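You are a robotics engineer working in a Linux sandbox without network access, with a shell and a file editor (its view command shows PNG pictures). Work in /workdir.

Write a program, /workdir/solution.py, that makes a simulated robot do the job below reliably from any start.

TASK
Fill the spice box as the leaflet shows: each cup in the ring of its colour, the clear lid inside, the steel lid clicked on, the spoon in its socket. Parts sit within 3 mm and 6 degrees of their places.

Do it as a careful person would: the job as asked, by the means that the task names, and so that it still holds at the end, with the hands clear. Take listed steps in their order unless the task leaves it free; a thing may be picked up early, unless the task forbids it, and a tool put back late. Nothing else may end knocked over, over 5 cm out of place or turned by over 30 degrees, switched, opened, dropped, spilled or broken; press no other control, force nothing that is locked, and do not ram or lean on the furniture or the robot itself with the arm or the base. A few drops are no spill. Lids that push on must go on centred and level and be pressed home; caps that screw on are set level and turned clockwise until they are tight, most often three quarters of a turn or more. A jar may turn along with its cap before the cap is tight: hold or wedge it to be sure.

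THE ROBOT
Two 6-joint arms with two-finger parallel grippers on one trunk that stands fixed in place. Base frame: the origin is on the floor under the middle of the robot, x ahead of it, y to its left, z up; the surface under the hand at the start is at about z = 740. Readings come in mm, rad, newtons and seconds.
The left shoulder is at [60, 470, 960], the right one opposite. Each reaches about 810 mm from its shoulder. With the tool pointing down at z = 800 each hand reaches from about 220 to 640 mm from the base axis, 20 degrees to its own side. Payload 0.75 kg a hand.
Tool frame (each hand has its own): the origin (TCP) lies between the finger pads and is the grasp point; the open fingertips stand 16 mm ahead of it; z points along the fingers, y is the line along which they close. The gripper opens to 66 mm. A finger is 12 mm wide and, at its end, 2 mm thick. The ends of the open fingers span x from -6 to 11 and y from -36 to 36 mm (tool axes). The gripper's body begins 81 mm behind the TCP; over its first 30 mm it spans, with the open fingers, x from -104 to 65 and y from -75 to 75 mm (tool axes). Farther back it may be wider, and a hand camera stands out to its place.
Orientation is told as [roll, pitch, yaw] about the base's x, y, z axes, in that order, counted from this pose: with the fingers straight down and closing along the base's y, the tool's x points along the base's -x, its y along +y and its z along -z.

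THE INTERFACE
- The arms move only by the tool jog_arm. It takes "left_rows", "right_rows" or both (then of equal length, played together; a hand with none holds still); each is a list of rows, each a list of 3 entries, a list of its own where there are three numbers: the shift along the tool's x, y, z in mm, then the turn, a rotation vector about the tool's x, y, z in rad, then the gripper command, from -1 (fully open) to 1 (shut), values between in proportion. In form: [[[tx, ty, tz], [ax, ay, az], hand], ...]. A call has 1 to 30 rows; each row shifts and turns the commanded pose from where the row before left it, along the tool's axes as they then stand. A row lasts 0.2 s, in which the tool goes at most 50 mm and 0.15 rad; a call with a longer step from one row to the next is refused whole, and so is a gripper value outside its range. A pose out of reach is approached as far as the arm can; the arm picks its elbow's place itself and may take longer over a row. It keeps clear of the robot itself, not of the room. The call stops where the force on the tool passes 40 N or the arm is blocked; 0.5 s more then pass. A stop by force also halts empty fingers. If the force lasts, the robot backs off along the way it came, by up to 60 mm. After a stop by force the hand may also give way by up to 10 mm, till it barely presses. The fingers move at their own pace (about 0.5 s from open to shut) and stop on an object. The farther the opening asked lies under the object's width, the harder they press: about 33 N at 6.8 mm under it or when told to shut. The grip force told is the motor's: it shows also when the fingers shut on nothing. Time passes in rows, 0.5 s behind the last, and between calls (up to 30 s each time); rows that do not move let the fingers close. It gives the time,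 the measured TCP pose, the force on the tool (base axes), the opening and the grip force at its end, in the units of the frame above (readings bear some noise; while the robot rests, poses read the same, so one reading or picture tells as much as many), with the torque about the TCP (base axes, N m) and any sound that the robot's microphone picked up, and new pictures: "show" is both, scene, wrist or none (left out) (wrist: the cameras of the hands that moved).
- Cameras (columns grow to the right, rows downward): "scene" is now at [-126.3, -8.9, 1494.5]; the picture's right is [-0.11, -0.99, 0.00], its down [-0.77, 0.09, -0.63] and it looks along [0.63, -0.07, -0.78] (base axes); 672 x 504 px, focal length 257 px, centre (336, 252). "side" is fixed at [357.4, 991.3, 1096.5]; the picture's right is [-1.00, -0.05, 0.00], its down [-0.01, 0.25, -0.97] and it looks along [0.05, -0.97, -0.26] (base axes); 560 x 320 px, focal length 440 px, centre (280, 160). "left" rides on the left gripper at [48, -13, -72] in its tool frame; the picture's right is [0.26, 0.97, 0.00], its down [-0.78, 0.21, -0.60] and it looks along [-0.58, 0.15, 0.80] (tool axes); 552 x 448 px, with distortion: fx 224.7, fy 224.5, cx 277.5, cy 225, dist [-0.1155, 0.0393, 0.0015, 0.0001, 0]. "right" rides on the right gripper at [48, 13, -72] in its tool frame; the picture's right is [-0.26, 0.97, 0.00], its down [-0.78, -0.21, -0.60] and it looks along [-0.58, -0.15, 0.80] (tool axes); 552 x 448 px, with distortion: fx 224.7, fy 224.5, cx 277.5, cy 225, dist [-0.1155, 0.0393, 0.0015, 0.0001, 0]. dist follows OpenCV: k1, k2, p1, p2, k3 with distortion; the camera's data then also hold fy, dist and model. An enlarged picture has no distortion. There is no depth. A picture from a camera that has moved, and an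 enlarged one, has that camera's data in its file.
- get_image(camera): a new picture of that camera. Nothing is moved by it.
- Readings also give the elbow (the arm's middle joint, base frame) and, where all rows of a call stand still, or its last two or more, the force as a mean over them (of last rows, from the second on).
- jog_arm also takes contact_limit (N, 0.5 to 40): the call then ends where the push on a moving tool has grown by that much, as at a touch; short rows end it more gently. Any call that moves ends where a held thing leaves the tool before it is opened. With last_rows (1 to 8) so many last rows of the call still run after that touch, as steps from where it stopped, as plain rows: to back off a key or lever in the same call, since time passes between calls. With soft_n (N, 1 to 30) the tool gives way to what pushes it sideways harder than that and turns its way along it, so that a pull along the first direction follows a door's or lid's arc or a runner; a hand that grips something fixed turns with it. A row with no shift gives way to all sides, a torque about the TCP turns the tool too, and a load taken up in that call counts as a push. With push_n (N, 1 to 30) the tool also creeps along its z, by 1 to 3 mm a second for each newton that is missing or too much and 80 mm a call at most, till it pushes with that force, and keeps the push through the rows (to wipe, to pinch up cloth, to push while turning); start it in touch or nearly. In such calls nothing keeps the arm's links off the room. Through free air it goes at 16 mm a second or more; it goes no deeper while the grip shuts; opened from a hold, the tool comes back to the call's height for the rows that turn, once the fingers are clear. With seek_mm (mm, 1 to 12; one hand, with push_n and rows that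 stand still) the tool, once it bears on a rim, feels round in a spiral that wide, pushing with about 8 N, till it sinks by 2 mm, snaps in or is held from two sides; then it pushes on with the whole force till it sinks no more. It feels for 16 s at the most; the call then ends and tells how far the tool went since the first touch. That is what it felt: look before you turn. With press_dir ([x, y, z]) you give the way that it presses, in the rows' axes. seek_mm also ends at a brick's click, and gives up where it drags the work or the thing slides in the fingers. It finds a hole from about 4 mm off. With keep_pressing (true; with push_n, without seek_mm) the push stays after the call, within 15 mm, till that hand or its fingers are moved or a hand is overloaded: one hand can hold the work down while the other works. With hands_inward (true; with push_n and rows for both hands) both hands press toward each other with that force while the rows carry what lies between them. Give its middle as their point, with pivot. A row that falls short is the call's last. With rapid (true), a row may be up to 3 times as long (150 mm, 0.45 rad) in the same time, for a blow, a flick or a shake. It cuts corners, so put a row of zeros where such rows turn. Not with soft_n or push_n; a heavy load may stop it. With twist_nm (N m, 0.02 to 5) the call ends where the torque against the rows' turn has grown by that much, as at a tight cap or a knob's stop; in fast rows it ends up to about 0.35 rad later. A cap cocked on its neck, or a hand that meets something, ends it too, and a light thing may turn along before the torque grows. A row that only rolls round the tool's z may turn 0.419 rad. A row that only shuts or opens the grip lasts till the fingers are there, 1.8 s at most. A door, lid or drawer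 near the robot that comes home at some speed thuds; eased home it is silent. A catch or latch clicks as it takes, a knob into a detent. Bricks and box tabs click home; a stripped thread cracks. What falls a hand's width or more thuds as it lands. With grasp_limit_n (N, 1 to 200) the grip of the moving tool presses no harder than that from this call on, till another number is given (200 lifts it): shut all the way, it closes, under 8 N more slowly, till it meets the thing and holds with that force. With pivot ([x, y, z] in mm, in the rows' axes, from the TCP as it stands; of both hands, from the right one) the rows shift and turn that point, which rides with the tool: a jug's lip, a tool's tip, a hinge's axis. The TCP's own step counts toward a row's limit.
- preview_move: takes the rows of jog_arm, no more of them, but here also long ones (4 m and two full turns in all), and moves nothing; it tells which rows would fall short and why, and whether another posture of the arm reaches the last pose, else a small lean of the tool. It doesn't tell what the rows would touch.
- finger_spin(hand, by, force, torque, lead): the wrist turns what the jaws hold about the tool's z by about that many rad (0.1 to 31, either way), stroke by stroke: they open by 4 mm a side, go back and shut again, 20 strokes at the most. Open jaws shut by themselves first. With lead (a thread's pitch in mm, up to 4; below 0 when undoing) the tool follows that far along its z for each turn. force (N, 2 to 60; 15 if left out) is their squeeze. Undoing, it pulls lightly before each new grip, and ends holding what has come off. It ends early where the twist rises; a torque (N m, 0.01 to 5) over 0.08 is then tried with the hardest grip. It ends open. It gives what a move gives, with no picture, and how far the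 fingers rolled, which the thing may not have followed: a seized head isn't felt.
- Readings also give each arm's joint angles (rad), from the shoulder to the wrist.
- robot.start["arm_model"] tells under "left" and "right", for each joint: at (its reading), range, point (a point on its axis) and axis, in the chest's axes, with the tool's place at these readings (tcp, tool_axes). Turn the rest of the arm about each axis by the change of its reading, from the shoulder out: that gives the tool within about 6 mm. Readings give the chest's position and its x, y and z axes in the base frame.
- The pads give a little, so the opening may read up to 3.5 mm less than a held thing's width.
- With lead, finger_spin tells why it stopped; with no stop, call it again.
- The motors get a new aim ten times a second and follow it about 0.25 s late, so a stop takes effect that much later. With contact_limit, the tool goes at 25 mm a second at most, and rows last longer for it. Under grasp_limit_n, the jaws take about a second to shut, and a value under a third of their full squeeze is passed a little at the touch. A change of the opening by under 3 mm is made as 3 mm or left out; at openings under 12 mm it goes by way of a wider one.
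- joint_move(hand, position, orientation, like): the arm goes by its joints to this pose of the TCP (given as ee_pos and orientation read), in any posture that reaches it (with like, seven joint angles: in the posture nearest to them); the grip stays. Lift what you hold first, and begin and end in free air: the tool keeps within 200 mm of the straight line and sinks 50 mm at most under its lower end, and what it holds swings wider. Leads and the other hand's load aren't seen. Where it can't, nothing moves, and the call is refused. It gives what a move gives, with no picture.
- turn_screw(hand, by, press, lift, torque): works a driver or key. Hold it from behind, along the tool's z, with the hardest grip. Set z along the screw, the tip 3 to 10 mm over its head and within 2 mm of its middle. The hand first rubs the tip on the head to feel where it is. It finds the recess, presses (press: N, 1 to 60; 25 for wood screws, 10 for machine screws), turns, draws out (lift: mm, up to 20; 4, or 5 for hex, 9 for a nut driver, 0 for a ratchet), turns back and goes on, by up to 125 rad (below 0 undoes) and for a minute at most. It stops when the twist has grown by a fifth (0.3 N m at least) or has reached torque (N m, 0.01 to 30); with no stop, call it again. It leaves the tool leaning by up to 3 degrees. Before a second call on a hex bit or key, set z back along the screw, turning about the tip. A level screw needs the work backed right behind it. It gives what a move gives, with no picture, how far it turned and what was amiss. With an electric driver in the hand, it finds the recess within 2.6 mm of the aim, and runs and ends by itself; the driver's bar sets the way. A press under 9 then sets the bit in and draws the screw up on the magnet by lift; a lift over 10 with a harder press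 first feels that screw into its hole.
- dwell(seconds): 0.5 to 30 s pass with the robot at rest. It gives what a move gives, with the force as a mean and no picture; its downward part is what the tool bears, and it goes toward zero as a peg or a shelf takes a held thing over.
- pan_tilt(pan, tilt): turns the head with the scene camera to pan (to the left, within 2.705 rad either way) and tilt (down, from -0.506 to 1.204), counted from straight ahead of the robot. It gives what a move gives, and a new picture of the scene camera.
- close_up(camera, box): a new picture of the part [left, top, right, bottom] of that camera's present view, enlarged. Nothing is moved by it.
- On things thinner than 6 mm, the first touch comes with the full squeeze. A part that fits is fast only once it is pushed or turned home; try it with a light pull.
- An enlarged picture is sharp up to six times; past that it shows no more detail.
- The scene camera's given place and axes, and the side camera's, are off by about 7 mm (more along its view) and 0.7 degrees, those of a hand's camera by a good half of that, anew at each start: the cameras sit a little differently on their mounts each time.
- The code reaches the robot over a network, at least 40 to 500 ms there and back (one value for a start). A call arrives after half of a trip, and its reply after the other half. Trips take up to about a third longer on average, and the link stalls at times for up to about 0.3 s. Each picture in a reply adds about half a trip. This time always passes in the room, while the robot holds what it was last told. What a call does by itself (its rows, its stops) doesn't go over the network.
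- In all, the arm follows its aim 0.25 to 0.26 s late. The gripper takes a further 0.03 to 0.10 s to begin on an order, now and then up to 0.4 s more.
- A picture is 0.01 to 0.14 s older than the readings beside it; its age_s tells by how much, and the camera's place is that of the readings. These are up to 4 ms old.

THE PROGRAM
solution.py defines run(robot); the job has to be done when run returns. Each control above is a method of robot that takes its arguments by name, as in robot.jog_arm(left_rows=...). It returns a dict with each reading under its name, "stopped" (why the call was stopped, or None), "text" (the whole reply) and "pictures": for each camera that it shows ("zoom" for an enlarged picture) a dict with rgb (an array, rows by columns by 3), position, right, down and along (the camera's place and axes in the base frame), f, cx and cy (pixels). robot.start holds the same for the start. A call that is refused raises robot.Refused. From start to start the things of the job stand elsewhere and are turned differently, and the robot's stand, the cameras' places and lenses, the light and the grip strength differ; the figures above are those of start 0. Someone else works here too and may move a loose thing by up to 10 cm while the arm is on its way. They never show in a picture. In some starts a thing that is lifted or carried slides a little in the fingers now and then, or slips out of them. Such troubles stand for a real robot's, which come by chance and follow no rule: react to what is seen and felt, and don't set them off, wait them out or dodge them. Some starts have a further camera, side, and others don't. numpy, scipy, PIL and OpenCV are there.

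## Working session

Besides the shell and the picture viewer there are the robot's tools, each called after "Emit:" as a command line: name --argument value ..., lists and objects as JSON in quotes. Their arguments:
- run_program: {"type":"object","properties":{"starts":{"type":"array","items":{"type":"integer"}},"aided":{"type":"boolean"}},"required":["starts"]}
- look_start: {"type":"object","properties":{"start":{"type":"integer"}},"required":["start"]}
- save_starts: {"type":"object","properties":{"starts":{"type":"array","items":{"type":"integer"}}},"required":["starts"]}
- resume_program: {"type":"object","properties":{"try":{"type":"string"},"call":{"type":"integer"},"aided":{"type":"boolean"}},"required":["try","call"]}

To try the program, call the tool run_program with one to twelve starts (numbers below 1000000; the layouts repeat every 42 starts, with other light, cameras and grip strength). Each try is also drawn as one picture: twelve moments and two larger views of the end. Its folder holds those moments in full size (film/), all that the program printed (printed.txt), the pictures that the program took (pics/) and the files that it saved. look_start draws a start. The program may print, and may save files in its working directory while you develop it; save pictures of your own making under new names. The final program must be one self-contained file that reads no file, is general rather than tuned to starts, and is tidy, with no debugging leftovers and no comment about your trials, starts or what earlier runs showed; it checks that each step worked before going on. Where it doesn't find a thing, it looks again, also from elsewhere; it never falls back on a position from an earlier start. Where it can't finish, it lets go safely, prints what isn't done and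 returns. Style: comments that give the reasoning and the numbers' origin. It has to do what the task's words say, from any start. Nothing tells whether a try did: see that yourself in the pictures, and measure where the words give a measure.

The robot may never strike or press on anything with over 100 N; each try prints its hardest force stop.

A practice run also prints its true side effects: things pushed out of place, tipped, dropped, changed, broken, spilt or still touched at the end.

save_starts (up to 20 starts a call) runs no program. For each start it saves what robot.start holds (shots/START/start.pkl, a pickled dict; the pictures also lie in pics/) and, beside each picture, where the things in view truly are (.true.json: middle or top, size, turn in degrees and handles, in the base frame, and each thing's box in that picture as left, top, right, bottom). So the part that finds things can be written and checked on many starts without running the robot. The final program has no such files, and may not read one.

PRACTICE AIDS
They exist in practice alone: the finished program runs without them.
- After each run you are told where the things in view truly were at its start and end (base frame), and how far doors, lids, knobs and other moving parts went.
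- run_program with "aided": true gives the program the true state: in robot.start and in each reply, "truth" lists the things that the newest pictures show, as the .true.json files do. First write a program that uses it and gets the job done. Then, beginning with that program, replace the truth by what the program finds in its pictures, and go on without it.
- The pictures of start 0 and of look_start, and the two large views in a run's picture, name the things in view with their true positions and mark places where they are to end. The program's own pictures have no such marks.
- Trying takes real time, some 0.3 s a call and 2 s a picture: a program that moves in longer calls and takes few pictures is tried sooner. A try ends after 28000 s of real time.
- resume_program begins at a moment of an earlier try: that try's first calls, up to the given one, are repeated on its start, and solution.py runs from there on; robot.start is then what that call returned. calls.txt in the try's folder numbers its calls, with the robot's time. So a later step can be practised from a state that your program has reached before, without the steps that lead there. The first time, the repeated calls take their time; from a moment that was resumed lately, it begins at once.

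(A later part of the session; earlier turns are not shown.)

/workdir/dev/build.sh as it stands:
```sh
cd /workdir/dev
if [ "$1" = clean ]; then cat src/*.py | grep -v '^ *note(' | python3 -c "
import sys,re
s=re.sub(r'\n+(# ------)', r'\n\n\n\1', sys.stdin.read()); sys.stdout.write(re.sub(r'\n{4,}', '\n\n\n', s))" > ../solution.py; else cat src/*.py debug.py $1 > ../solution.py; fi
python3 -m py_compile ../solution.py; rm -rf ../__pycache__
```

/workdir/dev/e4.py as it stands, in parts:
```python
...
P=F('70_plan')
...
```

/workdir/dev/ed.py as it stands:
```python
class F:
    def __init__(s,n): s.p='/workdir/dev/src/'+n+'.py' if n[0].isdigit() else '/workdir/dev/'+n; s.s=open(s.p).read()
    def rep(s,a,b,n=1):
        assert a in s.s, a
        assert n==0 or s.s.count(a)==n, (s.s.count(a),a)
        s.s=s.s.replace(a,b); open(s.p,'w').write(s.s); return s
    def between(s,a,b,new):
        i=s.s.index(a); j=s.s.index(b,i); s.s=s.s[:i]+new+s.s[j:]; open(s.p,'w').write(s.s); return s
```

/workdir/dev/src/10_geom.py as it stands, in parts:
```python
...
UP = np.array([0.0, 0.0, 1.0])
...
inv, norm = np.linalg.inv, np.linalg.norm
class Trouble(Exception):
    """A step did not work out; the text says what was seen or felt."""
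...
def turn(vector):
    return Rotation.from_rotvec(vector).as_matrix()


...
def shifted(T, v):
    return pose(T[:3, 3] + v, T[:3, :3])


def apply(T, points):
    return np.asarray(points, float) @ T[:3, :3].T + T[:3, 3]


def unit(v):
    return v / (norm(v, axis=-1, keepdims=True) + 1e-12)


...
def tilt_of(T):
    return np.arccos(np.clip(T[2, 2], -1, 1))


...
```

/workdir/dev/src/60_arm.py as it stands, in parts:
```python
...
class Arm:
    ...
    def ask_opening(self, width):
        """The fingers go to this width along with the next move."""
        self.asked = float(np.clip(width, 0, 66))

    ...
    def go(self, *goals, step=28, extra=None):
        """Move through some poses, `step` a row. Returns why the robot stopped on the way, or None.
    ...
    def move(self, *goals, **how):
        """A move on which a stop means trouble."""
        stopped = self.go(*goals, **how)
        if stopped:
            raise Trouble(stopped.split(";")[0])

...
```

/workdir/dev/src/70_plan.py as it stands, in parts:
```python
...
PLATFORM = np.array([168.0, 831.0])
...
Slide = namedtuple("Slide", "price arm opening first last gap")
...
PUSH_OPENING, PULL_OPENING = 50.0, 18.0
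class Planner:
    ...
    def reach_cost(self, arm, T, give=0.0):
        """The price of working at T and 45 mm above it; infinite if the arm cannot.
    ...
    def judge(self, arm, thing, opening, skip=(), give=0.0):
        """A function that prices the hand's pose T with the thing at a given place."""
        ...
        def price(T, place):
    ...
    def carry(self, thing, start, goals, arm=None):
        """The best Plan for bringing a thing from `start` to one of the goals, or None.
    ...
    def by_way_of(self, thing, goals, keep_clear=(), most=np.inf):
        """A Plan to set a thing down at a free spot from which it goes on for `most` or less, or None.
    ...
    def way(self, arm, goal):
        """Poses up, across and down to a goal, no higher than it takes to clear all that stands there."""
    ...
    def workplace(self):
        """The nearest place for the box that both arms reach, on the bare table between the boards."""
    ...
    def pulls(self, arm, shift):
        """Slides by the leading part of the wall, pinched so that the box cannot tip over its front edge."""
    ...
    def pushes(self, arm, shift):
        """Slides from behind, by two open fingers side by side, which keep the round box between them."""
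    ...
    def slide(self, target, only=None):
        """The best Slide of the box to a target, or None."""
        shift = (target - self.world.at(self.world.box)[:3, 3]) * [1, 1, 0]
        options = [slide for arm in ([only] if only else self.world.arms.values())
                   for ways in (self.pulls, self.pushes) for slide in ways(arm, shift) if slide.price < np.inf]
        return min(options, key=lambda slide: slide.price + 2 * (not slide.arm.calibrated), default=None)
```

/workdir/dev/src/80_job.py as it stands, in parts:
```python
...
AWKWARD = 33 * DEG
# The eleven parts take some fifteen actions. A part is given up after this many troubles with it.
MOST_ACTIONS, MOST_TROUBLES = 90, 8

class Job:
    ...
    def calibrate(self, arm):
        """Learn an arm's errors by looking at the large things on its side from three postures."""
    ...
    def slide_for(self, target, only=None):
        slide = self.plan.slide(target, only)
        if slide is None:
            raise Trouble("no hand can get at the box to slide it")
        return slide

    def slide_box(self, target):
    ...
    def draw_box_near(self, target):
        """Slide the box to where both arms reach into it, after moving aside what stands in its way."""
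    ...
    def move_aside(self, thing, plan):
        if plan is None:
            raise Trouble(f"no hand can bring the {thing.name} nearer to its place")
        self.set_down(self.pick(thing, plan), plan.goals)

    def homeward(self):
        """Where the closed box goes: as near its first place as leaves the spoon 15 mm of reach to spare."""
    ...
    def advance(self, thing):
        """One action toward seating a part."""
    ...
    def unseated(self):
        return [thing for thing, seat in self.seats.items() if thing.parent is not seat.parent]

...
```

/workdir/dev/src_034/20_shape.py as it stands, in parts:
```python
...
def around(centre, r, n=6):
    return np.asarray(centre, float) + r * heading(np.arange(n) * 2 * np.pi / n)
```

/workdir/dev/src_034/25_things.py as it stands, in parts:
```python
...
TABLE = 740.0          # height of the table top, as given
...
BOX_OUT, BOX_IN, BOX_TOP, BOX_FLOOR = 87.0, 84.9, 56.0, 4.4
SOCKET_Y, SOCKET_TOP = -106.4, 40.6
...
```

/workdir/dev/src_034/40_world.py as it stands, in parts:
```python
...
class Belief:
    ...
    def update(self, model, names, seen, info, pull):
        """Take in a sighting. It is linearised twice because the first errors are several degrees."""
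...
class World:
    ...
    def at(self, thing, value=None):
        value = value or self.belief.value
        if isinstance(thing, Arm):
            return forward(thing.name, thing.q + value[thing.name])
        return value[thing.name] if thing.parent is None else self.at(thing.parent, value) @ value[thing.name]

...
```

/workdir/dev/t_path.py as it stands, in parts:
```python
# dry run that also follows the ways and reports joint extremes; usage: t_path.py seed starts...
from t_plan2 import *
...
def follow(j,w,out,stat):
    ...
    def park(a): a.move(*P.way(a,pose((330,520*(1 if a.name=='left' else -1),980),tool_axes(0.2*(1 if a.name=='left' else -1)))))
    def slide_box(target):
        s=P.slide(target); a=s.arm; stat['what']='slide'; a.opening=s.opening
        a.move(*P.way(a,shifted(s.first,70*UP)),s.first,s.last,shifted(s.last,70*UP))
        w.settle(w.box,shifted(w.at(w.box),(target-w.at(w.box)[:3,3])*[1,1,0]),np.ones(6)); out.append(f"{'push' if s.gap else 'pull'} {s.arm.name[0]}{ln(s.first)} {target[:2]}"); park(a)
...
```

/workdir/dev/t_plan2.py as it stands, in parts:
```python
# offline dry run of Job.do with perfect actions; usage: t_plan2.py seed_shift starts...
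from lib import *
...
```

```bash
cd /workdir; grep -l "see the box\|box is not where" runs/0*/printed.txt; for d in $(grep -l "see the box\|box is not where" runs/0*/printed.txt | xargs -n1 dirname); do echo == $d; grep -h "Trouble\|END\|filled\|Not in" $d/printed.txt | cut -c1-150; [ -f $d/log.txt ] && grep -o "^\[[0-9]*\]\| box:\[[^ ]*[^:]*\]y[-0-9]*T\[[^]]*\]" $d/log.txt | grep -B1 box | tr '\n' ' ' | cut -c1-600; echo; done; cat dev/runs.txt | tail -20 | cut -c1-300
```

```text
runs/013_start0/printed.txt
runs/013_start2/printed.txt
runs/013_start3/printed.txt
runs/016_start50/printed.txt
runs/024_start138/printed.txt
runs/026_start40/printed.txt
runs/027_start36/printed.txt
== runs/013_start0
[95] Trouble: the box is not where it was.
[137] Trouble: the left hand does not recognise the things under it.
[158] Trouble: the left hand does not recognise the things under it.
[180] Trouble: the left hand does not recognise the things under it.
[201] Trouble: the left hand does not recognise the things under it.
[222] Trouble: the left hand does not recognise the things under it.
[222] END hold495y-4 salt386 fenn497 must237t21 chil400 turm501 rock165 cumi322 clea181 stee319 spoo220y-3
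[70]  box:[428  12 740]y-1T[428   2 768] -- [112]  box:[385 156 740]y6T[384 146 768] 

== runs/013_start2
[51] Trouble: the right hand does not see the box where it should be.
[103] Trouble: the right hand does not see the box where it should be.
[546] Trouble: the fingers shut to 0 mm on the spoon.
[567] Trouble: the fingers shut to 0 mm on the spoon.
[590] Trouble: the fingers shut to 0 mm on the spoon.
[612] Trouble: the fingers shut to 0 mm on the spoon.
[615] END hold2y-1 salt2 fenn1 must1 chil3 turm1 rock2 cumi2 clea1 stee0 spoo108y9
[57]  box:[626  -3 740]y6T[627 -18 768] -- [108]  box:[575 -29 740]y-5T[573 -44 768] -- [141]  box:[471 -25 740]y-8T[474 -45 768] -- [485]  box:[478 -32 740]y-9T[474 -44 768] 

== runs/013_start3
[50] Trouble: the right hand does not see the box where it should be.
[438] Trouble: the fingers shut to 0 mm on the spoon.
[457] Trouble: the fingers shut to 0 mm on the spoon.
[476] Trouble: the fingers shut to 0 mm on the spoon.
[494] Trouble: the fingers shut to 0 mm on the spoon.
[515] Trouble: the fingers shut to 0 mm on the spoon.
[518] END hold1y0 salt2 fenn2 must2 chil2 turm1 rock1 cumi2 clea1 stee0 spoo91y-2t4
[56]  box:[394 -38 740]y0T[398 -53 768] 

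== runs/016_start50
[66] Trouble: the left hand does not see the box where it should be.
[737] END hold2y1 salt2 fenn1 must2 chil1 turm4 rock3 cumi2 clea0 stee0 spoo1y0
[73]  box:[553  13 740]y0T[555  -2 768] -- [150]  box:[434  26 740]y3T[435  10 768] -- [172]  box:[421  12 740]y2T[422  -2 768] -- [245]  box:[418   5 740]y2T[416 -10 768] -- [704]  box:[451  30 741]y-9T[450  15 768] 

== runs/024_start138
[129] Trouble: the left hand does not see the box where it should be.
[234] Trouble: the right hand does not see the salt where it should be.
[674] The spice box is filled and closed, and the spoon is in its socket.
[674] END hold1y0 salt2 fenn1 must1 chil1 turm3 rock2 cumi1 clea2 stee1 spoo2y-1
[136]  box:[487   6 740]y-13T[484  -6 768] -- [172]  box:[429  13 740]y-11T[423   1 768] -- [636]  box:[506  26 740]y-13T[502  14 768] 

== runs/026_start40
Trouble: the left hand does not see the box where it should be.
Trouble: the fingers do not get down to the turmeric.
Trouble: the right hand does not see the turmeric where it should be.
Trouble: the right hand does not see the turmeric where it should be.
Trouble: the turmeric is nowhere to be seen.
Trouble: the right hand does not see the turmeric where it should be.
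Trouble: the right hand does not recognise the things under it.
Trouble: the right hand does not recognise the things under it.
Not in place: turmeric, rock salt, cumin, clear lid, steel lid, spoon.

== runs/027_start36
[114] Trouble: the left hand does not see the box where it should be.
[624] The spice box is filled and closed, and the spoon is in its socket.
[624] END hold1y-1 salt0 fenn1 must2 chil2 turm1 rock1 cumi1 clea1 stee0 spoo2y4t4
[118]  box:[516  70 740]y31T[518  62 768] -- [151]  box:[383  44 740]y33T[386  35 768] -- [586]  box:[520  73 739]y32T[521  65 768] 

015_start0 015_start12 015_start13 015_start16 015_start2 015_start4 015_start5 015_start9 016_start42 016_start45 016_start46 016_start47 016_start50 016_start51 016_start52 016_start53 016_start56 016_start59 016_start60 016_start61 018_start43 018_start49 019_start1 019_start101 019_start15 019_s
```

```bash
cd /workdir; sed -n 65,125p runs/034_start81/log.txt | cut -c1-220; cat dev/src/50_survey.py
```

```text
[141] plan salt 14.59 right 25.00
[141] > pick salt call 84
[148] v29 r salt  True 0.61/0.61  116 [-0.4  1.7  0.6  0.1 -0.4  0.2] T[ 449 -131  770]e[6 2 1]
[150] v30 r salt  True 0.80/0.80  251 [ 0.4  0.6 -1.  -0.   0.   0.1] T[ 449 -131  770]e[6 2 1]
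[157] v31 r salt HELD True 0.78/0.78  282 [ 0.7  0.3 -0.6 -0.1 -0.2 -0. ] T[ 448 -131  801]e[ 7  3 -1]
[157] > insert right call 95
[160] STOP right stopped in row 6 (right hand): the held thing left the tool; the commanded pose is now the [420.  -33.  850.2] call 96
[160] Trouble: stopped in row 6 (right hand): the held thing left the tool.
[160] > recover call 96
[166] v33 s spoon block  True 0.59/0.66 MOVED 66 [ 5.8 -1.  -8.4 -1.6 -0.6 -2.2] 
[166] v33 s rock salt  True 0.35/0.75 MOVED 82 [-2.3 11.8  1.2  0.1 -0.2  0. ] T[439 -45 770]e[7 0 0]
[166]   find salt loose 0.60 0.60 [ 561.4 -168.   772.1] 44.56
[166] survey salt:[ 542 -166  762]t45T[ 557 -168  770]e[0 1 7]t45/90 rock salt:[446 -45 749]T[439 -45 770]e[7 0 0]
[166] plan salt 24.93 right 44.00
[166] > pick salt call 113
[230] v47 r salt  False 0.39/0.37  110 [ 1.8 -1.1  4.  -0.6  0.3  0.6] T[ 557 -168  770]e[0 1 7]t45/90
[230] Trouble: the right hand does not see the salt where it should be.
[230] > recover call 116
[240] survey
[240] plan salt 25.61 right 44.00
[240] > pick salt call 122
[250] v51 r salt  False 0.31/0.33  112 [ 4.6 -1.1 -3.4  0.4  0.2 -0.4] T[ 557 -168  770]e[0 1 7]t45/90
[250] Trouble: the right hand does not see the salt where it should be.
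[250] > recover call 125
[261] survey
[261] plan salt 29.93 right 44.00
[261] > pick salt call 131
[272] v55 r salt  False 0.37/0.39  111 [ 2.4 -1.3  4.2 -0.3  0.2  0.3] T[ 557 -168  770]e[0 1 7]t45/90
[272] Trouble: the right hand does not see the salt where it should be.
[272] > recover call 134
[281] survey
[281] > calibrate right call 140
[289] v60 r right board  True 0.98  105 [ -9.6 -12.5  -2.3  -1.3   1.7  -0.5] T[ 500 -174  755]e[ 7  3 -1]y1@2
[289] v60 r holder  True 0.72  121 [-1.7 -0.6  0.3  0.2 -0.  -0. ] T[383 107 755]e[6 3 0]y0@5
[289] v60 r box  True 0.48  109 [-0.7 -0.3  1.   0.2  0.3 -0.1] T[385  95 768]e[5 3 0]y1@4
[289] v60 r steel lid unseen
[289] v60 r clear lid unseen
[293] v61 r holder  True 0.67  247 [-1.3  0.1  0.8  0.1 -0.  -0. ] T[383 107 755]e[6 3 0]y0@5
[293] v61 r box  True 0.45  103 [-0.5  0.  -0.6 -0.   0.1  0. ] T[385  95 768]e[5 3 0]y1@4
[293] v61 r right board  True 0.98  83 [ 0.4  0.4  0.8 -0.1 -0.1 -0. ] T[ 500 -174  755]e[ 8  3 -1]y1@2
[293] v61 r steel lid unseen
[293] v61 r clear lid unseen
[298] v62 r right board  True 0.98  133 [ 0.1 -0.4 -0.3 -0.  -0.1  0.1] T[ 500 -174  755]e[ 8  3 -1]y1@2
[298] v62 r holder unseen
[298] v62 r box unseen
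[298] v62 r steel lid unseen
[298] v62 r clear lid unseen
[367]   find salt loose 0.69 0.69 [ 563.9 -165.4  770.2] 90.53
[367]   find salt loose 0.69 0.69 [ 563.6 -165.8  771.1] 90.63
[402] plan salt 32.46 right 37.00
[402] > pick salt call 191
[410] v102 r salt  True 0.84/0.84  110 [-0.8  4.5  1.6  0.6 -0.   0.3] T[ 557 -168  770]e[6 3 1]t91/90
[412] v103 r salt  True 0.86/0.85  280 [-0.   1.2 -1.  -0.3  0.  -0.2] T[ 557 -168  770]e[6 3 1]t91/90
[421] v104 r salt HELD True 0.90/0.91  296 [ 0.1  0.8 -0.4 -0.2  0.   0.1] T[ 557 -168  800]e[6 3 0]t90/90
[421] > insert right call 205
[431] v105 r salt HELD True 0.89/0.89  293 [ 0.3  0.3  0.   0.5 -0.5  0. ] T[387 107 835]e[6 2 1]
[431] v106 r box  True 0.53/0.52  191 [ 1.4 -1.9  0.8 -0.2 -0.  -0.2] T[385  95 768]e[5 3 0]y1@4
[431] v106 r holder  True 0.60/0.61  366 [ 0.1  0.2  1.1  0.2 -0.1  0.2] T[383 107 755]e[6 3 0]y0@5
[436] mouth [0 0 0] [0.3 0.5 6.4]
[438] down 0.00 [ 1.   0.8 -0.1] [-2.9, -7.8, 4.4]
[453] survey salt:[389 110 745]T[386 107 766]e[3 3 1]


# ------------------------------------------------------------------- looking over the table

# How good a find is, the picture and the fit, the pose fitted, and the pose and doubt that the fit began with.
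Find = namedtuple("Find", "merit view seen found place spread")


def best_of(scored, n):
    return [T for _, T in sorted(scored, key=lambda pair: -pair[0])[:n]]


def leaning(tilts, apart):
    """Attitudes at some tilts (degrees), with their axes about `apart` degrees from each other."""
    return [rot_z(a) @ rot_y(tilt * DEG) for tilt in tilts
            for a in np.linspace(0, 2 * np.pi, int(360 * np.sin(tilt * DEG) / apart) + 1, endpoint=False)]


class Survey:
    """One camera's view of the table: known things are checked, missing ones searched for all over."""

    def __init__(self, world, wide):
        self.world, self.wide = world, wide
        # Enlarged three times, a picture from the head covers a whole board and a cup is 35 px wide.
        self.views = [wide] if wide.arm else [world.enlarged(wide, (450, y, TABLE + 20), 3) for y in (-308, 0, 308)]
        for view in self.views:
            bright = view.rgb.sum(2)
            table = np.median(view.rgb[bright > np.percentile(bright, 55)], 0)
            view.colour = np.log((cv2.GaussianBlur(view.rgb, (0, 0), 0.8) + 0.01) / table)

    def view_of(self, p):
        def off_centre(view):
            return abs(view.pixels(apply(inv(self.world.camera(view)), p))[0] - view.size[0] / 2)

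        return min(self.views, key=off_centre)

    def confirm(self, thing):
        """Whether a thing is still about where it was; what is covered is taken to be."""
        world, T = self.world, self.world.at(thing)
        view, slack = self.view_of(T[:3, 3]), thing.spread(4, 1, 0.01, 0.05, T)
        if thing in world.cups and tilt_of(T) < 1 and self.tint(view, thing, T) < 0.25:
            return False
        if thing is world.spoon:
            view, slack = world.enlarged(self.wide, apply(T, thing.middle), 6), thing.play() if thing.parent else slack
        return world.observe(view, thing, slack, news_only=True) is not False

    def tint(self, view, thing, T, shifts=None):
        """How well the picture shows a thing's colours (0 to 1), at T or else at T plus each shift."""
        shape, camera = thing.shape, self.world.camera(view)
        shown = ~shape.hides(shape.spots, apply(inv(T), camera[:3, 3]))
        if shifts is None:
            shifts = np.zeros((1, 1, 3))
            shown &= self.world.in_sight(view, thing, T, shape.spots, camera)
        if shown.sum() < np.clip(len(shown), 1, 4):
            return np.full(len(shifts), 0.4)
        uv = view.pixels(apply(inv(camera), apply(T, shape.spots[shown]) + shifts))
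        error = sample(view.colour, uv) - shape.colours[shown]
        # Shade changes the brightness by much more than the hue.
        shade = error.mean(2, keepdims=True)
        return np.exp(-0.5 * ((shade[..., 0] / 0.3) ** 2 + ((error - shade) ** 2).sum(2) / 0.13 ** 2)).mean(1)

    def metal(self, view, thing, T, shifts):
        """How free of hue (0 to 1) the picture is on the side of a cup that faces the camera."""
        camera = self.world.camera(view)
        side = thing.middle + thing.radius * unit(apply(inv(T), camera[:3, 3]) * [1, 1, 0])
        colour = sample(view.colour, view.pixels(apply(inv(camera), apply(T, side) + shifts)))[:, 0]
        return np.exp(-0.5 * (colour.std(1) / 0.2) ** 2)

    def explain_away(self, view):
        """Keep only thin edges, not shading, and blank those of known things lest they pass for another's."""
        world, camera, free = self.world, self.world.camera(view), np.ones(view.size[::-1], np.float32)
        for thing in world.others():
            C = inv(camera) @ world.at(thing)
            for u, v in view.pixels(apply(C, world.visible(view, thing, C, camera)[0])):
                cv2.circle(free, (round(u), round(v)), 3, 0, -1)
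        fine, coarse = (cv2.GaussianBlur(view.field, (0, 0), blur) for blur in (1.3, 3.5))
        view.unexplained = (2.6 * fine - 2.5 * coarse) * cv2.GaussianBlur(free, (0, 0), 1.3)[..., None]

    def scan(self, thing, T, half=48, step=3, colours=None, view=None):
        """The best match of edges and colours within a square round T: its score and pose."""
        view = view or self.view_of(T[:3, 3])
        C = inv(self.world.camera(view)) @ T
        eye = inv(C)[:3, 3]
        points, along = thing.shape.edges(eye, 4)
        keep = np.ones(len(points), bool)
        for shape, place in [(thing.shape, pose())] + self.world.riders(thing):
            keep &= ~shape.hides(apply(inv(place), points), apply(inv(place), eye))
        keep = np.flatnonzero(keep)[::1 + keep.sum() // 130]
        normal = view.linearised(C, points[keep], along[keep])[1]
        grid = np.arange(-half, half + 0.1, step)
        shifts = np.stack(np.meshgrid(grid, grid, [0]), -1).reshape(-1, 1, 3)
        uv = view.pixels(apply(C, points[keep]) + shifts @ T[:3, :3] @ C[:3, :3].T)
        match = (sample(view.unexplained, uv) * doubled(normal)).sum(2) * view.inside(uv)
        # Edges of each of three directions have to match, or a long straight edge would pass for much.
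        group = (np.arctan2(normal[:, 0], normal[:, 1]) * 3 / np.pi).round() % 3
        means = [match[:, group == k].mean(1) for k in range(3) if (group == k).sum() > 4]
        score = np.sqrt(np.maximum(means, 0)).mean(0) ** 2
        if colours:
            score *= 0.15 + colours(view, thing, T, shifts)
        return score.max(), shifted(T, shifts[score.argmax(), 0])

    def sweep(self, thing, turns, z, ys=(-600, 601), count=3, behind=65, **how):
        """The best few matches over the table, for some orientations and a height of the thing's middle."""
        # The search ends at the leaflet, whose drawings would pass for the real parts.
        far = self.world.back_edge() + behind
        tiles = np.arange(far - 48, (self.world.table_edge or far - 480) - 40, -96)
        found = [self.scan(thing, pose((x, y, z) - R @ thing.middle, R), **how) for R in turns
                 for x in tiles for y in np.arange(*ys, 96)]
        best = []
        for T in best_of(found, len(found)):
            if len(best) < count and all(norm(apply(T - other, thing.middle)) > 25 for other in best):
                best.append(T)
        return best

    def standing(self, thing):
        """Finds of an upright thing. One that can be turned is placed first and turned second."""
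        world, z = self.world, TABLE + 6 + thing.height / 2
        if thing in world.boards:
            ys = (-480, -100) if thing is world.boards[0] else (192, 500)
            turns = [rot_z(a * DEG) for a in range(-15, 16, 3)]
            rough = self.sweep(thing, turns, TABLE, ys, 3, step=4, colours=lambda *where: 4 * self.tint(*where) ** 4)
            return self.trials(thing, rough)
        if thing is world.spoon:      # it stands only in its block or in the socket
            holes = [world.at(t) @ T for t, T in ((world.block, pose()), (world.box, SOCKET)) if t.known]
            return [find for T in holes for find in self.close_look(thing, T, 6) if tilt_of(find.found) < 12 * DEG]
        turns = [rot_z(a * DEG) for a in (range(0, 60, 15) if thing is world.holder else [0])]
        rough = self.sweep(thing, turns, z, colours=None if thing in (world.box, world.holder) else self.tint)
        if thing.turns:
            yaws = np.arange(-42, 46, 6) if thing is world.block else np.arange(0, 360, 3)
            rough = [best_of((self.scan(thing, upright(T[:3, 3], a * DEG), 6, 2, self.tint) for a in yaws), 1)[0]
                     for T in rough]
        return self.trials(thing, rough)

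    def fallen(self, thing):
        """Finds of a part that lies or leans. A cup may have rolled anywhere; the others stay near where they fell."""
        world, finds = self.world, []
        if thing in world.cups:
            rough = self.sweep(thing, leaning((30, 60, 90), 25), TABLE + 27, count=12, behind=45, colours=self.metal)
        elif thing is world.spoon:
            ys = world.at(thing)[1, 3] + np.array([-96, 97])
            rough = self.sweep(thing, leaning([90], 4), TABLE + 8, ys, count=6, behind=45)
        else:
            rough = [world.at(thing)] if thing.radius > 80 and thing.name in world.belief.value else []
        for T in rough:
            finds += self.close_look(thing, T, 90 if thing.radius > 80 else 15)
            if any(find.merit > 0.7 for find in finds):
                break
        return finds

    def close_look(self, thing, T, half):
        """Finds of a part within `half` of T, from many attitudes tried on an enlarged picture."""
        if thing in self.world.cups:
            turns, times, step = leaning(range(0, 91, 15), 14), 6, 1.5
        elif thing is self.world.spoon:      # a lying one has its hollow up or down
            yaws = np.arange(0, 360, 20 if tilt_of(T) < 1 else 180) * DEG
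            near = leaning((0, 6), 6) if tilt_of(T) < 1 else leaning(range(0, 21, 4), 4)
            turns, times, step = [T[:3, :3] @ R @ rot_z(a - yaw_of(R)) for R in near for a in yaws], 6, 1.5
        else:      # the box is not high enough to prop a wide part up by more than 40 degrees
            yaws = yaw_of(T) + (np.arange(-30, 31, 10) * DEG if thing.turns else np.zeros(1))
            turns, times, step = [R @ rot_z(a - yaw_of(R)) for R in leaning(range(0, 41, 8), 8) for a in yaws], 3, 3
        middle = np.minimum(apply(T, thing.middle), [np.inf, np.inf, TABLE + 52])
        view = self.world.enlarged(self.wide, middle, times / 3 if self.wide.arm else times)
        self.explain_away(view)
        scores = (self.scan(thing, pose(middle - R @ thing.middle, R), half, step, view=view) for R in turns)
        return self.trials(thing, best_of(scores, 12), view)

    def trials(self, thing, poses, close=None):
        return [find for T in poses if (find := self.trial(thing, T, close))]

    def trial(self, thing, T, close=None):
        """Fit a thing at about T, moved along the line of sight to where it would rest: a Find or None.

        A thing that leans is fitted in a close view, and has to match better, as it has more ways to.
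        """
        world, middle = self.world, apply(T, thing.middle)
        wide = self.view_of(middle)
        view, camera = close or wide, world.camera(close or wide)
        z, doubt, tilt = world.rest(thing, middle)
        if close:
            doubt, tilt = max(doubt, 4), 0.12
        z += thing.middle_height(T)
        ray = middle - camera[:3, 3]
        T = shifted(T, ray * (z - middle[2]) / ray[2])
        if wide.arm and norm(ray) > 470:      # from farther off a cup is under 20 px wide in a hand's picture
            return None
        # Until the head camera is calibrated, the table may seem some 10 mm too near or too far.
        error = np.sqrt(world.belief.cov.diagonal()[world.belief.rows["scene"]])
        along = np.r_[T[:3, :3].T @ ray / ray[2] * (doubt + error[2]), 0, 0, 0]
        prior = thing.spread(4, 0.5, tilt + error[3], 0.08, T, thing.middle) + np.outer(along, along)
        seen = world.match(view, thing, T, inv(camera) @ T, prior)
        if close and seen and seen.share > thing.sure:      # it may have locked on to the wrong one of two rims
            again = [world.match(view, thing, T, inv(camera) @ T, prior) for _ in range(3)]
            seen = max(filter(None, [seen] + again), key=lambda s: s.share)
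        if seen is None or seen.share < thing.sure + (0.17 if close else 0.1):
            return None
        found = camera @ seen.pose
        if apply(found, thing.middle)[0] < (world.table_edge or 0) - 15:      # the table's rails can look like a cup
            return None
        if thing in world.cups and any(norm(apply(found - world.at(cup), cup.middle)) < 30
                                       for cup in world.others() if cup in world.cups):
            return None
        # Real things have 0.3 to 0.7 of their edges to themselves, and a tint of 0.6 or more. The spoon has
        # no tint to go by, and in a lying cup the spice is too dark to tell.
        own, tint = self.scan(thing, found, 0)[0], self.tint(wide, thing, found)[0]
        if own < (0.27 if thing is world.spoon else 0.15) or tint < 0.3 and tilt_of(found) < 1:
            return None
        merit = seen.share if close else seen.share * own * (0.5 + tint)
        yaw = 0.3 if tilt_of(T) < 1 else 0.02      # a lying spoon rests flat
        return Find(merit, view, seen, found, T, thing.spread(30, doubt, 2 * tilt, yaw, T, thing.middle))

    def hunt(self, things):
        """Search for those of the things that are missing, first for all of them upright and then in other poses."""
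        world = self.world
        for search_for in (self.standing, self.fallen):
            for thing in things:
                if thing is world.box and world.table_edge is None:
                    world.table_edge = self.table_edge()
                if thing is world.spoon and thing.name not in world.belief.value:
                    if world.block.known:      # it is laid out in its block, and is looked at before it is taken
                        world.settle(thing, pose(), thing.play(0.4), world.block)
                elif not thing.known:
                    self.take_best(thing, search_for)

    def take_best(self, thing, search_for):
        world = self.world
        for view in self.views:
            self.explain_away(view)
        best = max(search_for(thing), key=lambda find: find.merit, default=None)
        if best is None:
            return
        if search_for == self.standing and thing.base and world.rest(thing, apply(best.place, thing.middle))[2] > 0.1:
            best = max(self.close_look(thing, best.place, 12), key=lambda find: find.merit, default=best)
        world.settle(thing, best.place, best.spread)
        world.take_in(best.view, thing, best.seen)

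    def table_edge(self):
        """The x of the table's front edge between the boards, where the bright top gives way to the dark below it."""
        y = np.mean([self.world.at(board)[1, 3] if board.known else 0 for board in self.world.boards])
        view, xs = self.view_of((300, y, TABLE)), np.arange(130.0, 480)
        grid = np.stack(np.meshgrid(xs, y + np.arange(-100, 101, 10), [TABLE]), -1)[:, :, 0]
        uv = view.pixels(apply(inv(self.world.camera(view)), grid))
        lit = np.median(sample(view.colour, uv).mean(2) > -0.45, 0)
        return xs[np.argmax(np.convolve(lit, np.ones(15), "valid") == 15)]
```

```bash
cd /workdir/dev; cat > p4.py <<'EOF'
import ed
f=ed.F('70_plan')
f.rep('''        """The nearest place for the box that both arms reach, on the bare table between the boards."""
        world, here = self.world, self.world.at(self.world.box)
        outline = np.r_[around((0, 0, 0), BOX_OUT + 8, 24), around(SOCKET_Y * here[:3, 1], 15, 8)]
        places = [np.array([x, y, TABLE]) for x in world.table_edge + BOX_OUT + np.arange(10, 250, 5)
                  for y in np.arange(-100, 150, 4)]
''','''        """The nearest place for the box that both arms reach, on the bare table between the boards.

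        A hand needs 110 mm between the box and the robot's platform to push it back.
        """
        world, here = self.world, self.world.at(self.world.box)
        outline = np.r_[around((0, 0, 0), BOX_OUT + 8, 24), around(SOCKET_Y * here[:3, 1], 15, 8)]
        nearest = max(world.table_edge + 10, PLATFORM[0] + 110) + BOX_OUT
        places = [np.array([x, y, TABLE]) for x in nearest + np.arange(0, 240, 5) for y in np.arange(-100, 150, 4)]
''')
f.rep("def pulls(self, arm, shift):","def pulls(self, arm, shift, give):")
f.rep("def pushes(self, arm, shift):","def pushes(self, arm, shift, give):")
f.rep("price = self.judge(arm, box, PULL_OPENING)","price = self.judge(arm, box, PULL_OPENING, give=give)")
f.rep("self.reach_cost(arm, last) + 40 / depth","self.reach_cost(arm, last, give) + 40 / depth")
f.rep("self.judge(arm, box, PUSH_OPENING, skip=load)","self.judge(arm, box, PUSH_OPENING, load, give)")
f.rep('''                    yield Slide(price(first, here) + self.reach_cost(arm, last) + 6, arm, PUSH_OPENING, first, last, gap)
''','''                    cost = price(first, here) + self.reach_cost(arm, last, give) + 6
                    yield Slide(cost, arm, PUSH_OPENING, first, last, gap)
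''')
f.between('''        options = [slide for arm''','''default=None)''','''        for give in (0, 1):
            options = [slide for arm in ([only] if only else self.world.arms.values())
                       for ways in (self.pulls, self.pushes) for slide in ways(arm, shift, give) if slide.price < np.inf]
            if options:
                return min(options, key=lambda slide: slide.price + 2 * (not slide.arm.calibrated))
        return None@@''').rep("@@default=None)","")
f=ed.F('80_job')
f.rep('''            arm.move(*self.plan.way(arm, goal), step=40)
        if not arm.in_step:
''','''            stopped = arm.go(*self.plan.way(arm, goal), step=40)
            # An arm that has run into a limit gets out of it by its joints, provided that it is high enough.
            if stopped and (arm.in_step or arm.here[2, 3] < TABLE + 120):
                raise Trouble(stopped)
        if not arm.in_step:
''')
f.between('''    def slide_for(self''','''        self.calibrate(arm)
        arm.ask_opening(PUSH_OPENING)''','''    def slide_box(self, target):
        world, box = self.world, self.world.box
        _, arm, _, first, _, _ = self.plan.slide(target)
''')
f.rep('''        _, _, opening, first, last, gap = self.slide_for(target, arm)
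''','''        slide = self.plan.slide(target, arm)
        if slide is None:
            raise Trouble("seen from near by, the box cannot be slid as planned")
        _, _, opening, first, last, gap = slide
''')
f.rep('''        self.slide_box(target)

    # The steps.''','''        if not self.plan.slide(target):
            self.slides.update(dict.fromkeys(self.unseated()[:1], 6))
        self.slide_box(target)

    # The steps.''') if 0 else None
EOF
PYTHONPATH=. python3 p4.py; grep -n "def draw_box_near" -A 90 src/80_job.py
```

```text
389:    def draw_box_near(self, target):
390-        """Slide the box to where both arms reach into it, after moving aside what stands in its way."""
391-        world, here = self.world, self.world.at(self.world.box)
392-        shift = target - here[:3, 3]
393-        lane = [(apply(here, (x, y, 0)) + s * shift, r + 5)
394-                for s in np.linspace(0, 1, 12) for x, y, r, _ in world.box.solids]
395-        for thing in self.seats:
396-            if thing.known and thing.parent is None:
397-                if min(norm(world.at(thing)[:2, 3] - p[:2]) - r for p, r in lane) < thing.radius:
398-                    goals = [shifted(goal, shift) for goal in self.goals(thing)]
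399-                    return self.move_aside(thing, self.plan.by_way_of(thing, goals, [(p, r + 25) for p, r in lane]))
400-        self.slide_box(target)
401-
402-    # The steps.
403-
404-    def move_aside(self, thing, plan):
405-        if plan is None:
406-            raise Trouble(f"no hand can bring the {thing.name} nearer to its place")
407-        self.set_down(self.pick(thing, plan), plan.goals)
408-
409-    def homeward(self):
410-        """Where the closed box goes: as near its first place as leaves the spoon 15 mm of reach to spare."""
411-        world, here = self.world, self.world.at(self.world.box)[:3, 3]
412-        astray, goal = here - self.box_home, self.goals(world.spoon)[0]
413-        for left in np.arange(25, norm(astray) - 10, 15):
414-            farther = shifted(goal, (left - 15) * unit(astray) - astray)
415-            if self.plan.carry(world.spoon, world.at(world.spoon), [farther]):
416-                return self.box_home + left * unit(astray)
417-        return None
418-
419-    def advance(self, thing):
420-        """One action toward seating a part."""
421-        world, seat = self.world, self.seats[thing]
422-        for arm in world.arms.values():
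423-            if arm.misses > 2:      # either its errors are misjudged, or the head has taken something else for the part
424-                arm.forget_offsets()
425-                if thing.parent is None:
426-                    world.lose(thing)
427-        for needed in (*world.boards, world.box, *[world.block] * (thing is world.spoon), thing):
428-            self.locate(needed)
429-        if self.box_home is None:
430-            self.box_home = world.at(world.box)[:3, 3].copy()
431-        too_far, target = self.plan.beyond_reach(world.at(world.box)[:3, 3]), self.plan.workplace()
432-        if thing is world.spoon:
433-            # A spoon that lies, or looks an awkward way, is first stood in its block and taken afresh from there.
434-            if tilt_of(world.at(thing)) > 0.5 or not self.plan.carry(thing, world.at(thing), self.goals(thing)):
435-                seat = self.spoon_stand
436-            # The box goes back before the spoon is put in, which sliding would turn.
437-            elif self.slides[thing] < 3 and (target := self.homeward()) is not None:
438-                self.slides[thing] += 1
439-                return self.slide_box(target)
440-        elif too_far > self.plan.beyond_reach(target) + 15 and self.slides[thing] < 6:
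441-            self.slides[thing] += 1
442-            return self.draw_box_near(target)
443-        goals = self.goals(thing, seat)
444-        plan = self.plan.carry(thing, world.at(thing), goals)
445-        if plan is None:
446-            return self.move_aside(thing, self.plan.by_way_of(thing, goals))
447-        if thing in world.cups and -plan.grasp[2, 2] < np.cos(AWKWARD):
448-            if relay := self.plan.by_way_of(thing, goals, most=plan.price - 2):
449-                return self.move_aside(thing, relay)
450-        arm = plan.arm
451-        note("plan", thing.name, plan.price, plan.arm.name, np.arccos(-plan.grasp[2, 2]) / DEG)
452-        if thing.radius > 80:
453-            # A wide part hides the box, so the hand looks at that first, from where it is going to be.
454-            self.calibrate(arm)
455-            place = self.plan.placing(arm, thing, [plan.grasp], plan.goals)[0][1]
456-            arm.ask_opening(66)
457-            arm.move(*self.plan.way(arm, shifted(place @ plan.grasp, 75 * UP)))
458-            self.look(arm, world.box, world.box.spread(4, 0.3, 0.003, 0.08))
459-            plan = plan._replace(goals=self.goals(thing))
460-        self.insert(self.pick(thing, plan), seat)
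461-        if seat is not self.spoon_stand:
462-            self.check_seated(arm, thing)
463-
464-    def lift(self, arm):
465-        """Raise a hand clear of the table, first letting go of whatever it has shut on by mistake."""
466-        if arm.held and not self.holds(arm):
467-            self.world.lose(arm.held)
468-            arm.held = None
469-        if arm.held is None and arm.opening > arm.asked + 2:
470-            arm.set_opening(arm.opening + LOOSE)
471-        if arm.here[2, 3] < TABLE + 120:
472-            arm.go(shifted(arm.here, (TABLE + 130 - arm.here[2, 3]) * UP), step=12)
473-
474-    def recover(self):
475-        """After trouble: lift the hands clear, and put down what they still hold so as to take it afresh."""
476-        for arm in self.world.arms.values():
477-            for _ in range(3):
478-                with contextlib.suppress(Trouble, self.robot.Refused):
479-                    self.lift(arm)
```

```bash
cd /workdir/dev; cat > p5.py <<'EOF'
import ed
f=ed.F('80_job')
f.rep('''    def slide_box(self, target):
        world, box = self.world, self.world.box
        _, arm, _, first, _, _ = self.plan.slide(target)
        self.calibrate(arm)
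        arm.ask_opening(PUSH_OPENING)
        arm.move(*self.plan.way(arm, shifted(first, 70 * UP)))
''','''    def slide_box(self, target, slide):
        world, box, arm = self.world, self.world.box, slide.arm
        self.calibrate(arm)
        arm.ask_opening(PUSH_OPENING)
        arm.move(*self.plan.way(arm, shifted(slide.first, 70 * UP)))
''')
f.between('''    def draw_box_near(self''','''    # The steps.''','''    def homeward(self):
        """Where the closed box goes: as near its first place as leaves the spoon 15 mm of reach to spare."""
        world, here = self.world, self.world.at(self.world.box)[:3, 3]
        astray, goal = here - self.box_home, self.goals(world.spoon)[0]
        for left in np.arange(25, norm(astray) - 10, 15):
            farther = shifted(goal, (left - 15) * unit(astray) - astray)
            if self.plan.carry(world.spoon, world.at(world.spoon), [farther]):
                return self.box_home + left * unit(astray)
        return None

    def shift_box_for(self, part):
        """One action toward having the box where it should be for a part. Returns whether one was due.

        It is drawn to where both arms reach into it, and goes back before the spoon, which sliding would turn.
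        """
        world, here, beyond = self.world, self.world.at(self.world.box), self.plan.beyond_reach
        target = self.homeward() if part is world.spoon else self.plan.workplace()
        due = target is not None and (part is world.spoon or beyond(here[:3, 3]) > beyond(target) + 15)
        if not due or self.slides[part] >= MOST_SLIDES:
            return False
        self.slides[part] += 1
        shift = target - here[:3, 3]
        lane = [(apply(here, (x, y, 0)) + s * shift, r + 5)
                for s in np.linspace(0, 1, 12) for x, y, r, _ in world.box.solids]
        for thing in self.seats:
            if thing.known and thing.parent is None and thing is not world.spoon:
                if min(norm(world.at(thing)[:2, 3] - p[:2]) - r for p, r in lane) < thing.radius:
                    goals = [shifted(goal, shift) for goal in self.goals(thing)]
                    self.move_aside(thing, self.plan.by_way_of(thing, goals, [(p, r + 25) for p, r in lane]))
                    return True
        slide = self.plan.slide(target)
        if slide:
            self.slide_box(target, slide)
        return bool(slide)

''')
i=f.s.index('    def homeward(self):',f.s.index('    # The steps.')); j=f.s.index('    def advance(self')
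f.s=f.s[:i]+f.s[j:]; open(f.p,'w').write(f.s)
f.between('''        too_far, target = self.plan.beyond_reach''','''        goals = self.goals(thing, seat)
        plan =''','''        # A spoon that lies, or looks an awkward way, is first stood in its block and taken afresh from there.
        if thing is world.spoon and (tilt_of(world.at(thing)) > 0.5
                                     or not self.plan.carry(thing, world.at(thing), self.goals(thing))):
            seat = self.spoon_stand
        elif self.shift_box_for(thing):
            return None
''')
f.rep('''# The eleven parts take some fifteen actions. A part is given up after this many troubles with it.
MOST_ACTIONS, MOST_TROUBLES = 90, 8''','''# The eleven parts take some fifteen actions. A part is given up after this many troubles with it, and
# the box is left where it is after this many actions to move it for one part.
MOST_ACTIONS, MOST_TROUBLES, MOST_SLIDES = 90, 8, 6''')
for n in ('t_plan2.py','t_path.py'):
    ed.F(n).rep("def slide_box(target):","def slide_box(target,s):").rep("s=P.slide(target); ","")
EOF
PYTHONPATH=. python3 p5.py; grep -n "def advance" -A 45 src/80_job.py; awk 'length>120' src/*.py; export OMP_NUM_THREADS=1; timeout 550 python3 t_path.py 2 $(seq 0 20) > /tmp/a0.txt 2>&1 &  timeout 550 python3 t_path.py 2 $(seq 21 41) > /tmp/a1.txt 2>&1; wait; cat /tmp/a0.txt /tmp/a1.txt | grep -v "ok  ||" | cut -c1-200
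```

```text
431:    def advance(self, thing):
432-        """One action toward seating a part."""
433-        world, seat = self.world, self.seats[thing]
434-        for arm in world.arms.values():
435-            if arm.misses > 2:      # either its errors are misjudged, or the head has taken something else for the part
436-                arm.forget_offsets()
437-                if thing.parent is None:
438-                    world.lose(thing)
439-        for needed in (*world.boards, world.box, *[world.block] * (thing is world.spoon), thing):
440-            self.locate(needed)
441-        if self.box_home is None:
442-            self.box_home = world.at(world.box)[:3, 3].copy()
443-        # A spoon that lies, or looks an awkward way, is first stood in its block and taken afresh from there.
444-        if thing is world.spoon and (tilt_of(world.at(thing)) > 0.5
445-                                     or not self.plan.carry(thing, world.at(thing), self.goals(thing))):
446-            seat = self.spoon_stand
447-        elif self.shift_box_for(thing):
448-            return None
449-        goals = self.goals(thing, seat)
450-        plan = self.plan.carry(thing, world.at(thing), goals)
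451-        if plan is None:
452-            return self.move_aside(thing, self.plan.by_way_of(thing, goals))
453-        if thing in world.cups and -plan.grasp[2, 2] < np.cos(AWKWARD):
454-            if relay := self.plan.by_way_of(thing, goals, most=plan.price - 2):
455-                return self.move_aside(thing, relay)
456-        arm = plan.arm
457-        note("plan", thing.name, plan.price, plan.arm.name, np.arccos(-plan.grasp[2, 2]) / DEG)
458-        if thing.radius > 80:
459-            # A wide part hides the box, so the hand looks at that first, from where it is going to be.
460-            self.calibrate(arm)
461-            place = self.plan.placing(arm, thing, [plan.grasp], plan.goals)[0][1]
462-            arm.ask_opening(66)
463-            arm.move(*self.plan.way(arm, shifted(place @ plan.grasp, 75 * UP)))
464-            self.look(arm, world.box, world.box.spread(4, 0.3, 0.003, 0.08))
465-            plan = plan._replace(goals=self.goals(thing))
466-        self.insert(self.pick(thing, plan), seat)
467-        if seat is not self.spoon_stand:
468-            self.check_seated(arm, thing)
469-
470-    def lift(self, arm):
471-        """Raise a hand clear of the table, first letting go of whatever it has shut on by mistake."""
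472-        if arm.held and not self.holds(arm):
473-            self.world.lose(arm.held)
474-            arm.held = None
475-        if arm.held is None and arm.opening > arm.asked + 2:
476-            arm.set_opening(arm.opening + LOOSE)
                       for ways in (self.pulls, self.pushes) for slide in ways(arm, shift, give) if slide.price < np.inf]
4 ok via rock r7>7 [ 526. -190.]t0|chil r30 $21 s571|cumi r29 $19 s578 || margin 0.10 q1 to chilli [ 646. -105.  792.] step 0.30 q2 from rock salt 4s
5 ok via rock l0>0 [311. 455.]t0 || margin 0.21 q1 with fennel [411.  91. 787.] step 0.28 q2 from holder 4s
6 ok via chil r27>6 [ 592. -221.]t90|via chil r37>32 [ 581. -225.]t20 || margin 0.14 q1 with chilli [ 615. -215.  845.] step 0.27 q2 from salt 15s
12 ok via cumi l18>18 [376. 390.]t0 || margin 0.17 q1 with fennel [469.  38. 787.] step 0.28 q2 from spoon 4s
15 ok via turm r10>10 [ 326. -354.]t90|via turm r37>32 [ 326. -360.]t20 || margin 0.15 q1 with holder [402.  -4. 766.] step 0.30 q2 slide 24s
16 ok via hold r14>14 [ 608. -329.]t0|chil r30 $19 s557 || margin 0.11 q4 with mustard [ 436. -157.  891.] step 0.30 q2 from turmeric 4s
17 ok via must l7>7 [566. 270.]t0 || margin 0.11 q1 with holder [364.  28. 766.] step 0.28 q2 from salt 5s
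22 ok via rock l0>0 [311. 440.]t0 || margin 0.14 q1 with holder [390.  47. 766.] step 0.30 q2 slide 4s
25 ok via cumi l7>7 [326. 390.]t0 || margin 0.17 q1 with fennel [472.  38. 787.] step 0.27 q2 from salt 4s
29 ok via rock r0>0 [ 326. -244.]t0 || margin 0.21 q1 with fennel [473.  40. 787.] step 0.32 q5 with mustard 4s
30 ok via rock l0>0 [326. 455.]t0 || margin 0.15 q1 with holder [366.  36. 766.] step 0.30 q5 with mustard 4s
32 ok via rock l18>18 [586. 221.]t0 || margin 0.23 q1 with fennel [471.  33. 787.] step 0.28 q2 to rock salt 5s
33 ok via must l14>14 [411. 420.]t0|via rock r0>0 [ 531. -390.]t0|hold r18 $22 s557 UP12 || margin 0.15 q1 with mustard [491. -13. 788.] step 0.28 q2 slide 5s
34 ok via must l14>14 [566. 225.]t0 || margin 0.19 q1 with mustard [473. -14. 788.] step 0.24 q2 slide 5s
36 ok via rock r7>7 [ 376. -295.]t0|cumi r29 $18 s580 || margin 0.17 q1 with holder [389.  36. 765.] step 0.28 q2 from rock salt 4s
38 ok via turm r37>32 [ 326. -473.]t20 || margin 0.21 q1 with fennel [488. -17. 788.] step 0.28 q2 from cumin 5s
39 ok hold r25 $25 s573 UP17|via fenn r29>29 [526.  31.]t0|must l30 $22 s484|via chil r30>30 [541.  16.]t0|cumi l29 $19 s518 || margin 0.06 q1 with fennel [522.  24. 780.] step 0.27 q2 from spoon 11s
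40 ok via turm r1>1 [ 326. -324.]t90|via turm r37>32 [ 326. -330.]t20 || margin 0.14 q1 with cumin [431. -99. 852.] step 0.28 q2 slide 26s
```

```bash
cd /workdir/dev; cat > p6.py <<'EOF'
import ed
f=ed.F('70_plan')
f.rep('''        for give in (0, 1):
            options = [slide for arm in ([only] if only else self.world.arms.values())
                       for ways in (self.pulls, self.pushes) for slide in ways(arm, shift, give) if slide.price < np.inf]
''','''        for give in (0, 1):
            options = [slide for arm in ([only] if only else self.world.arms.values())
                       for slide in (*self.pulls(arm, shift, give), *self.pushes(arm, shift, give))
                       if slide.price < np.inf]
''')
f=ed.F('80_job')
f.rep('''                self.park(arm)
        return self.unseated()
''','''                self.park(arm)
        box = self.world.box
        astray = self.box_home is not None and norm(self.world.at(box)[:3, 3] - self.box_home) > 50
        return self.unseated() + [box] * bool(astray)
''')
EOF
PYTHONPATH=. python3 p6.py; sh build.sh
```

```text
(no output)
```

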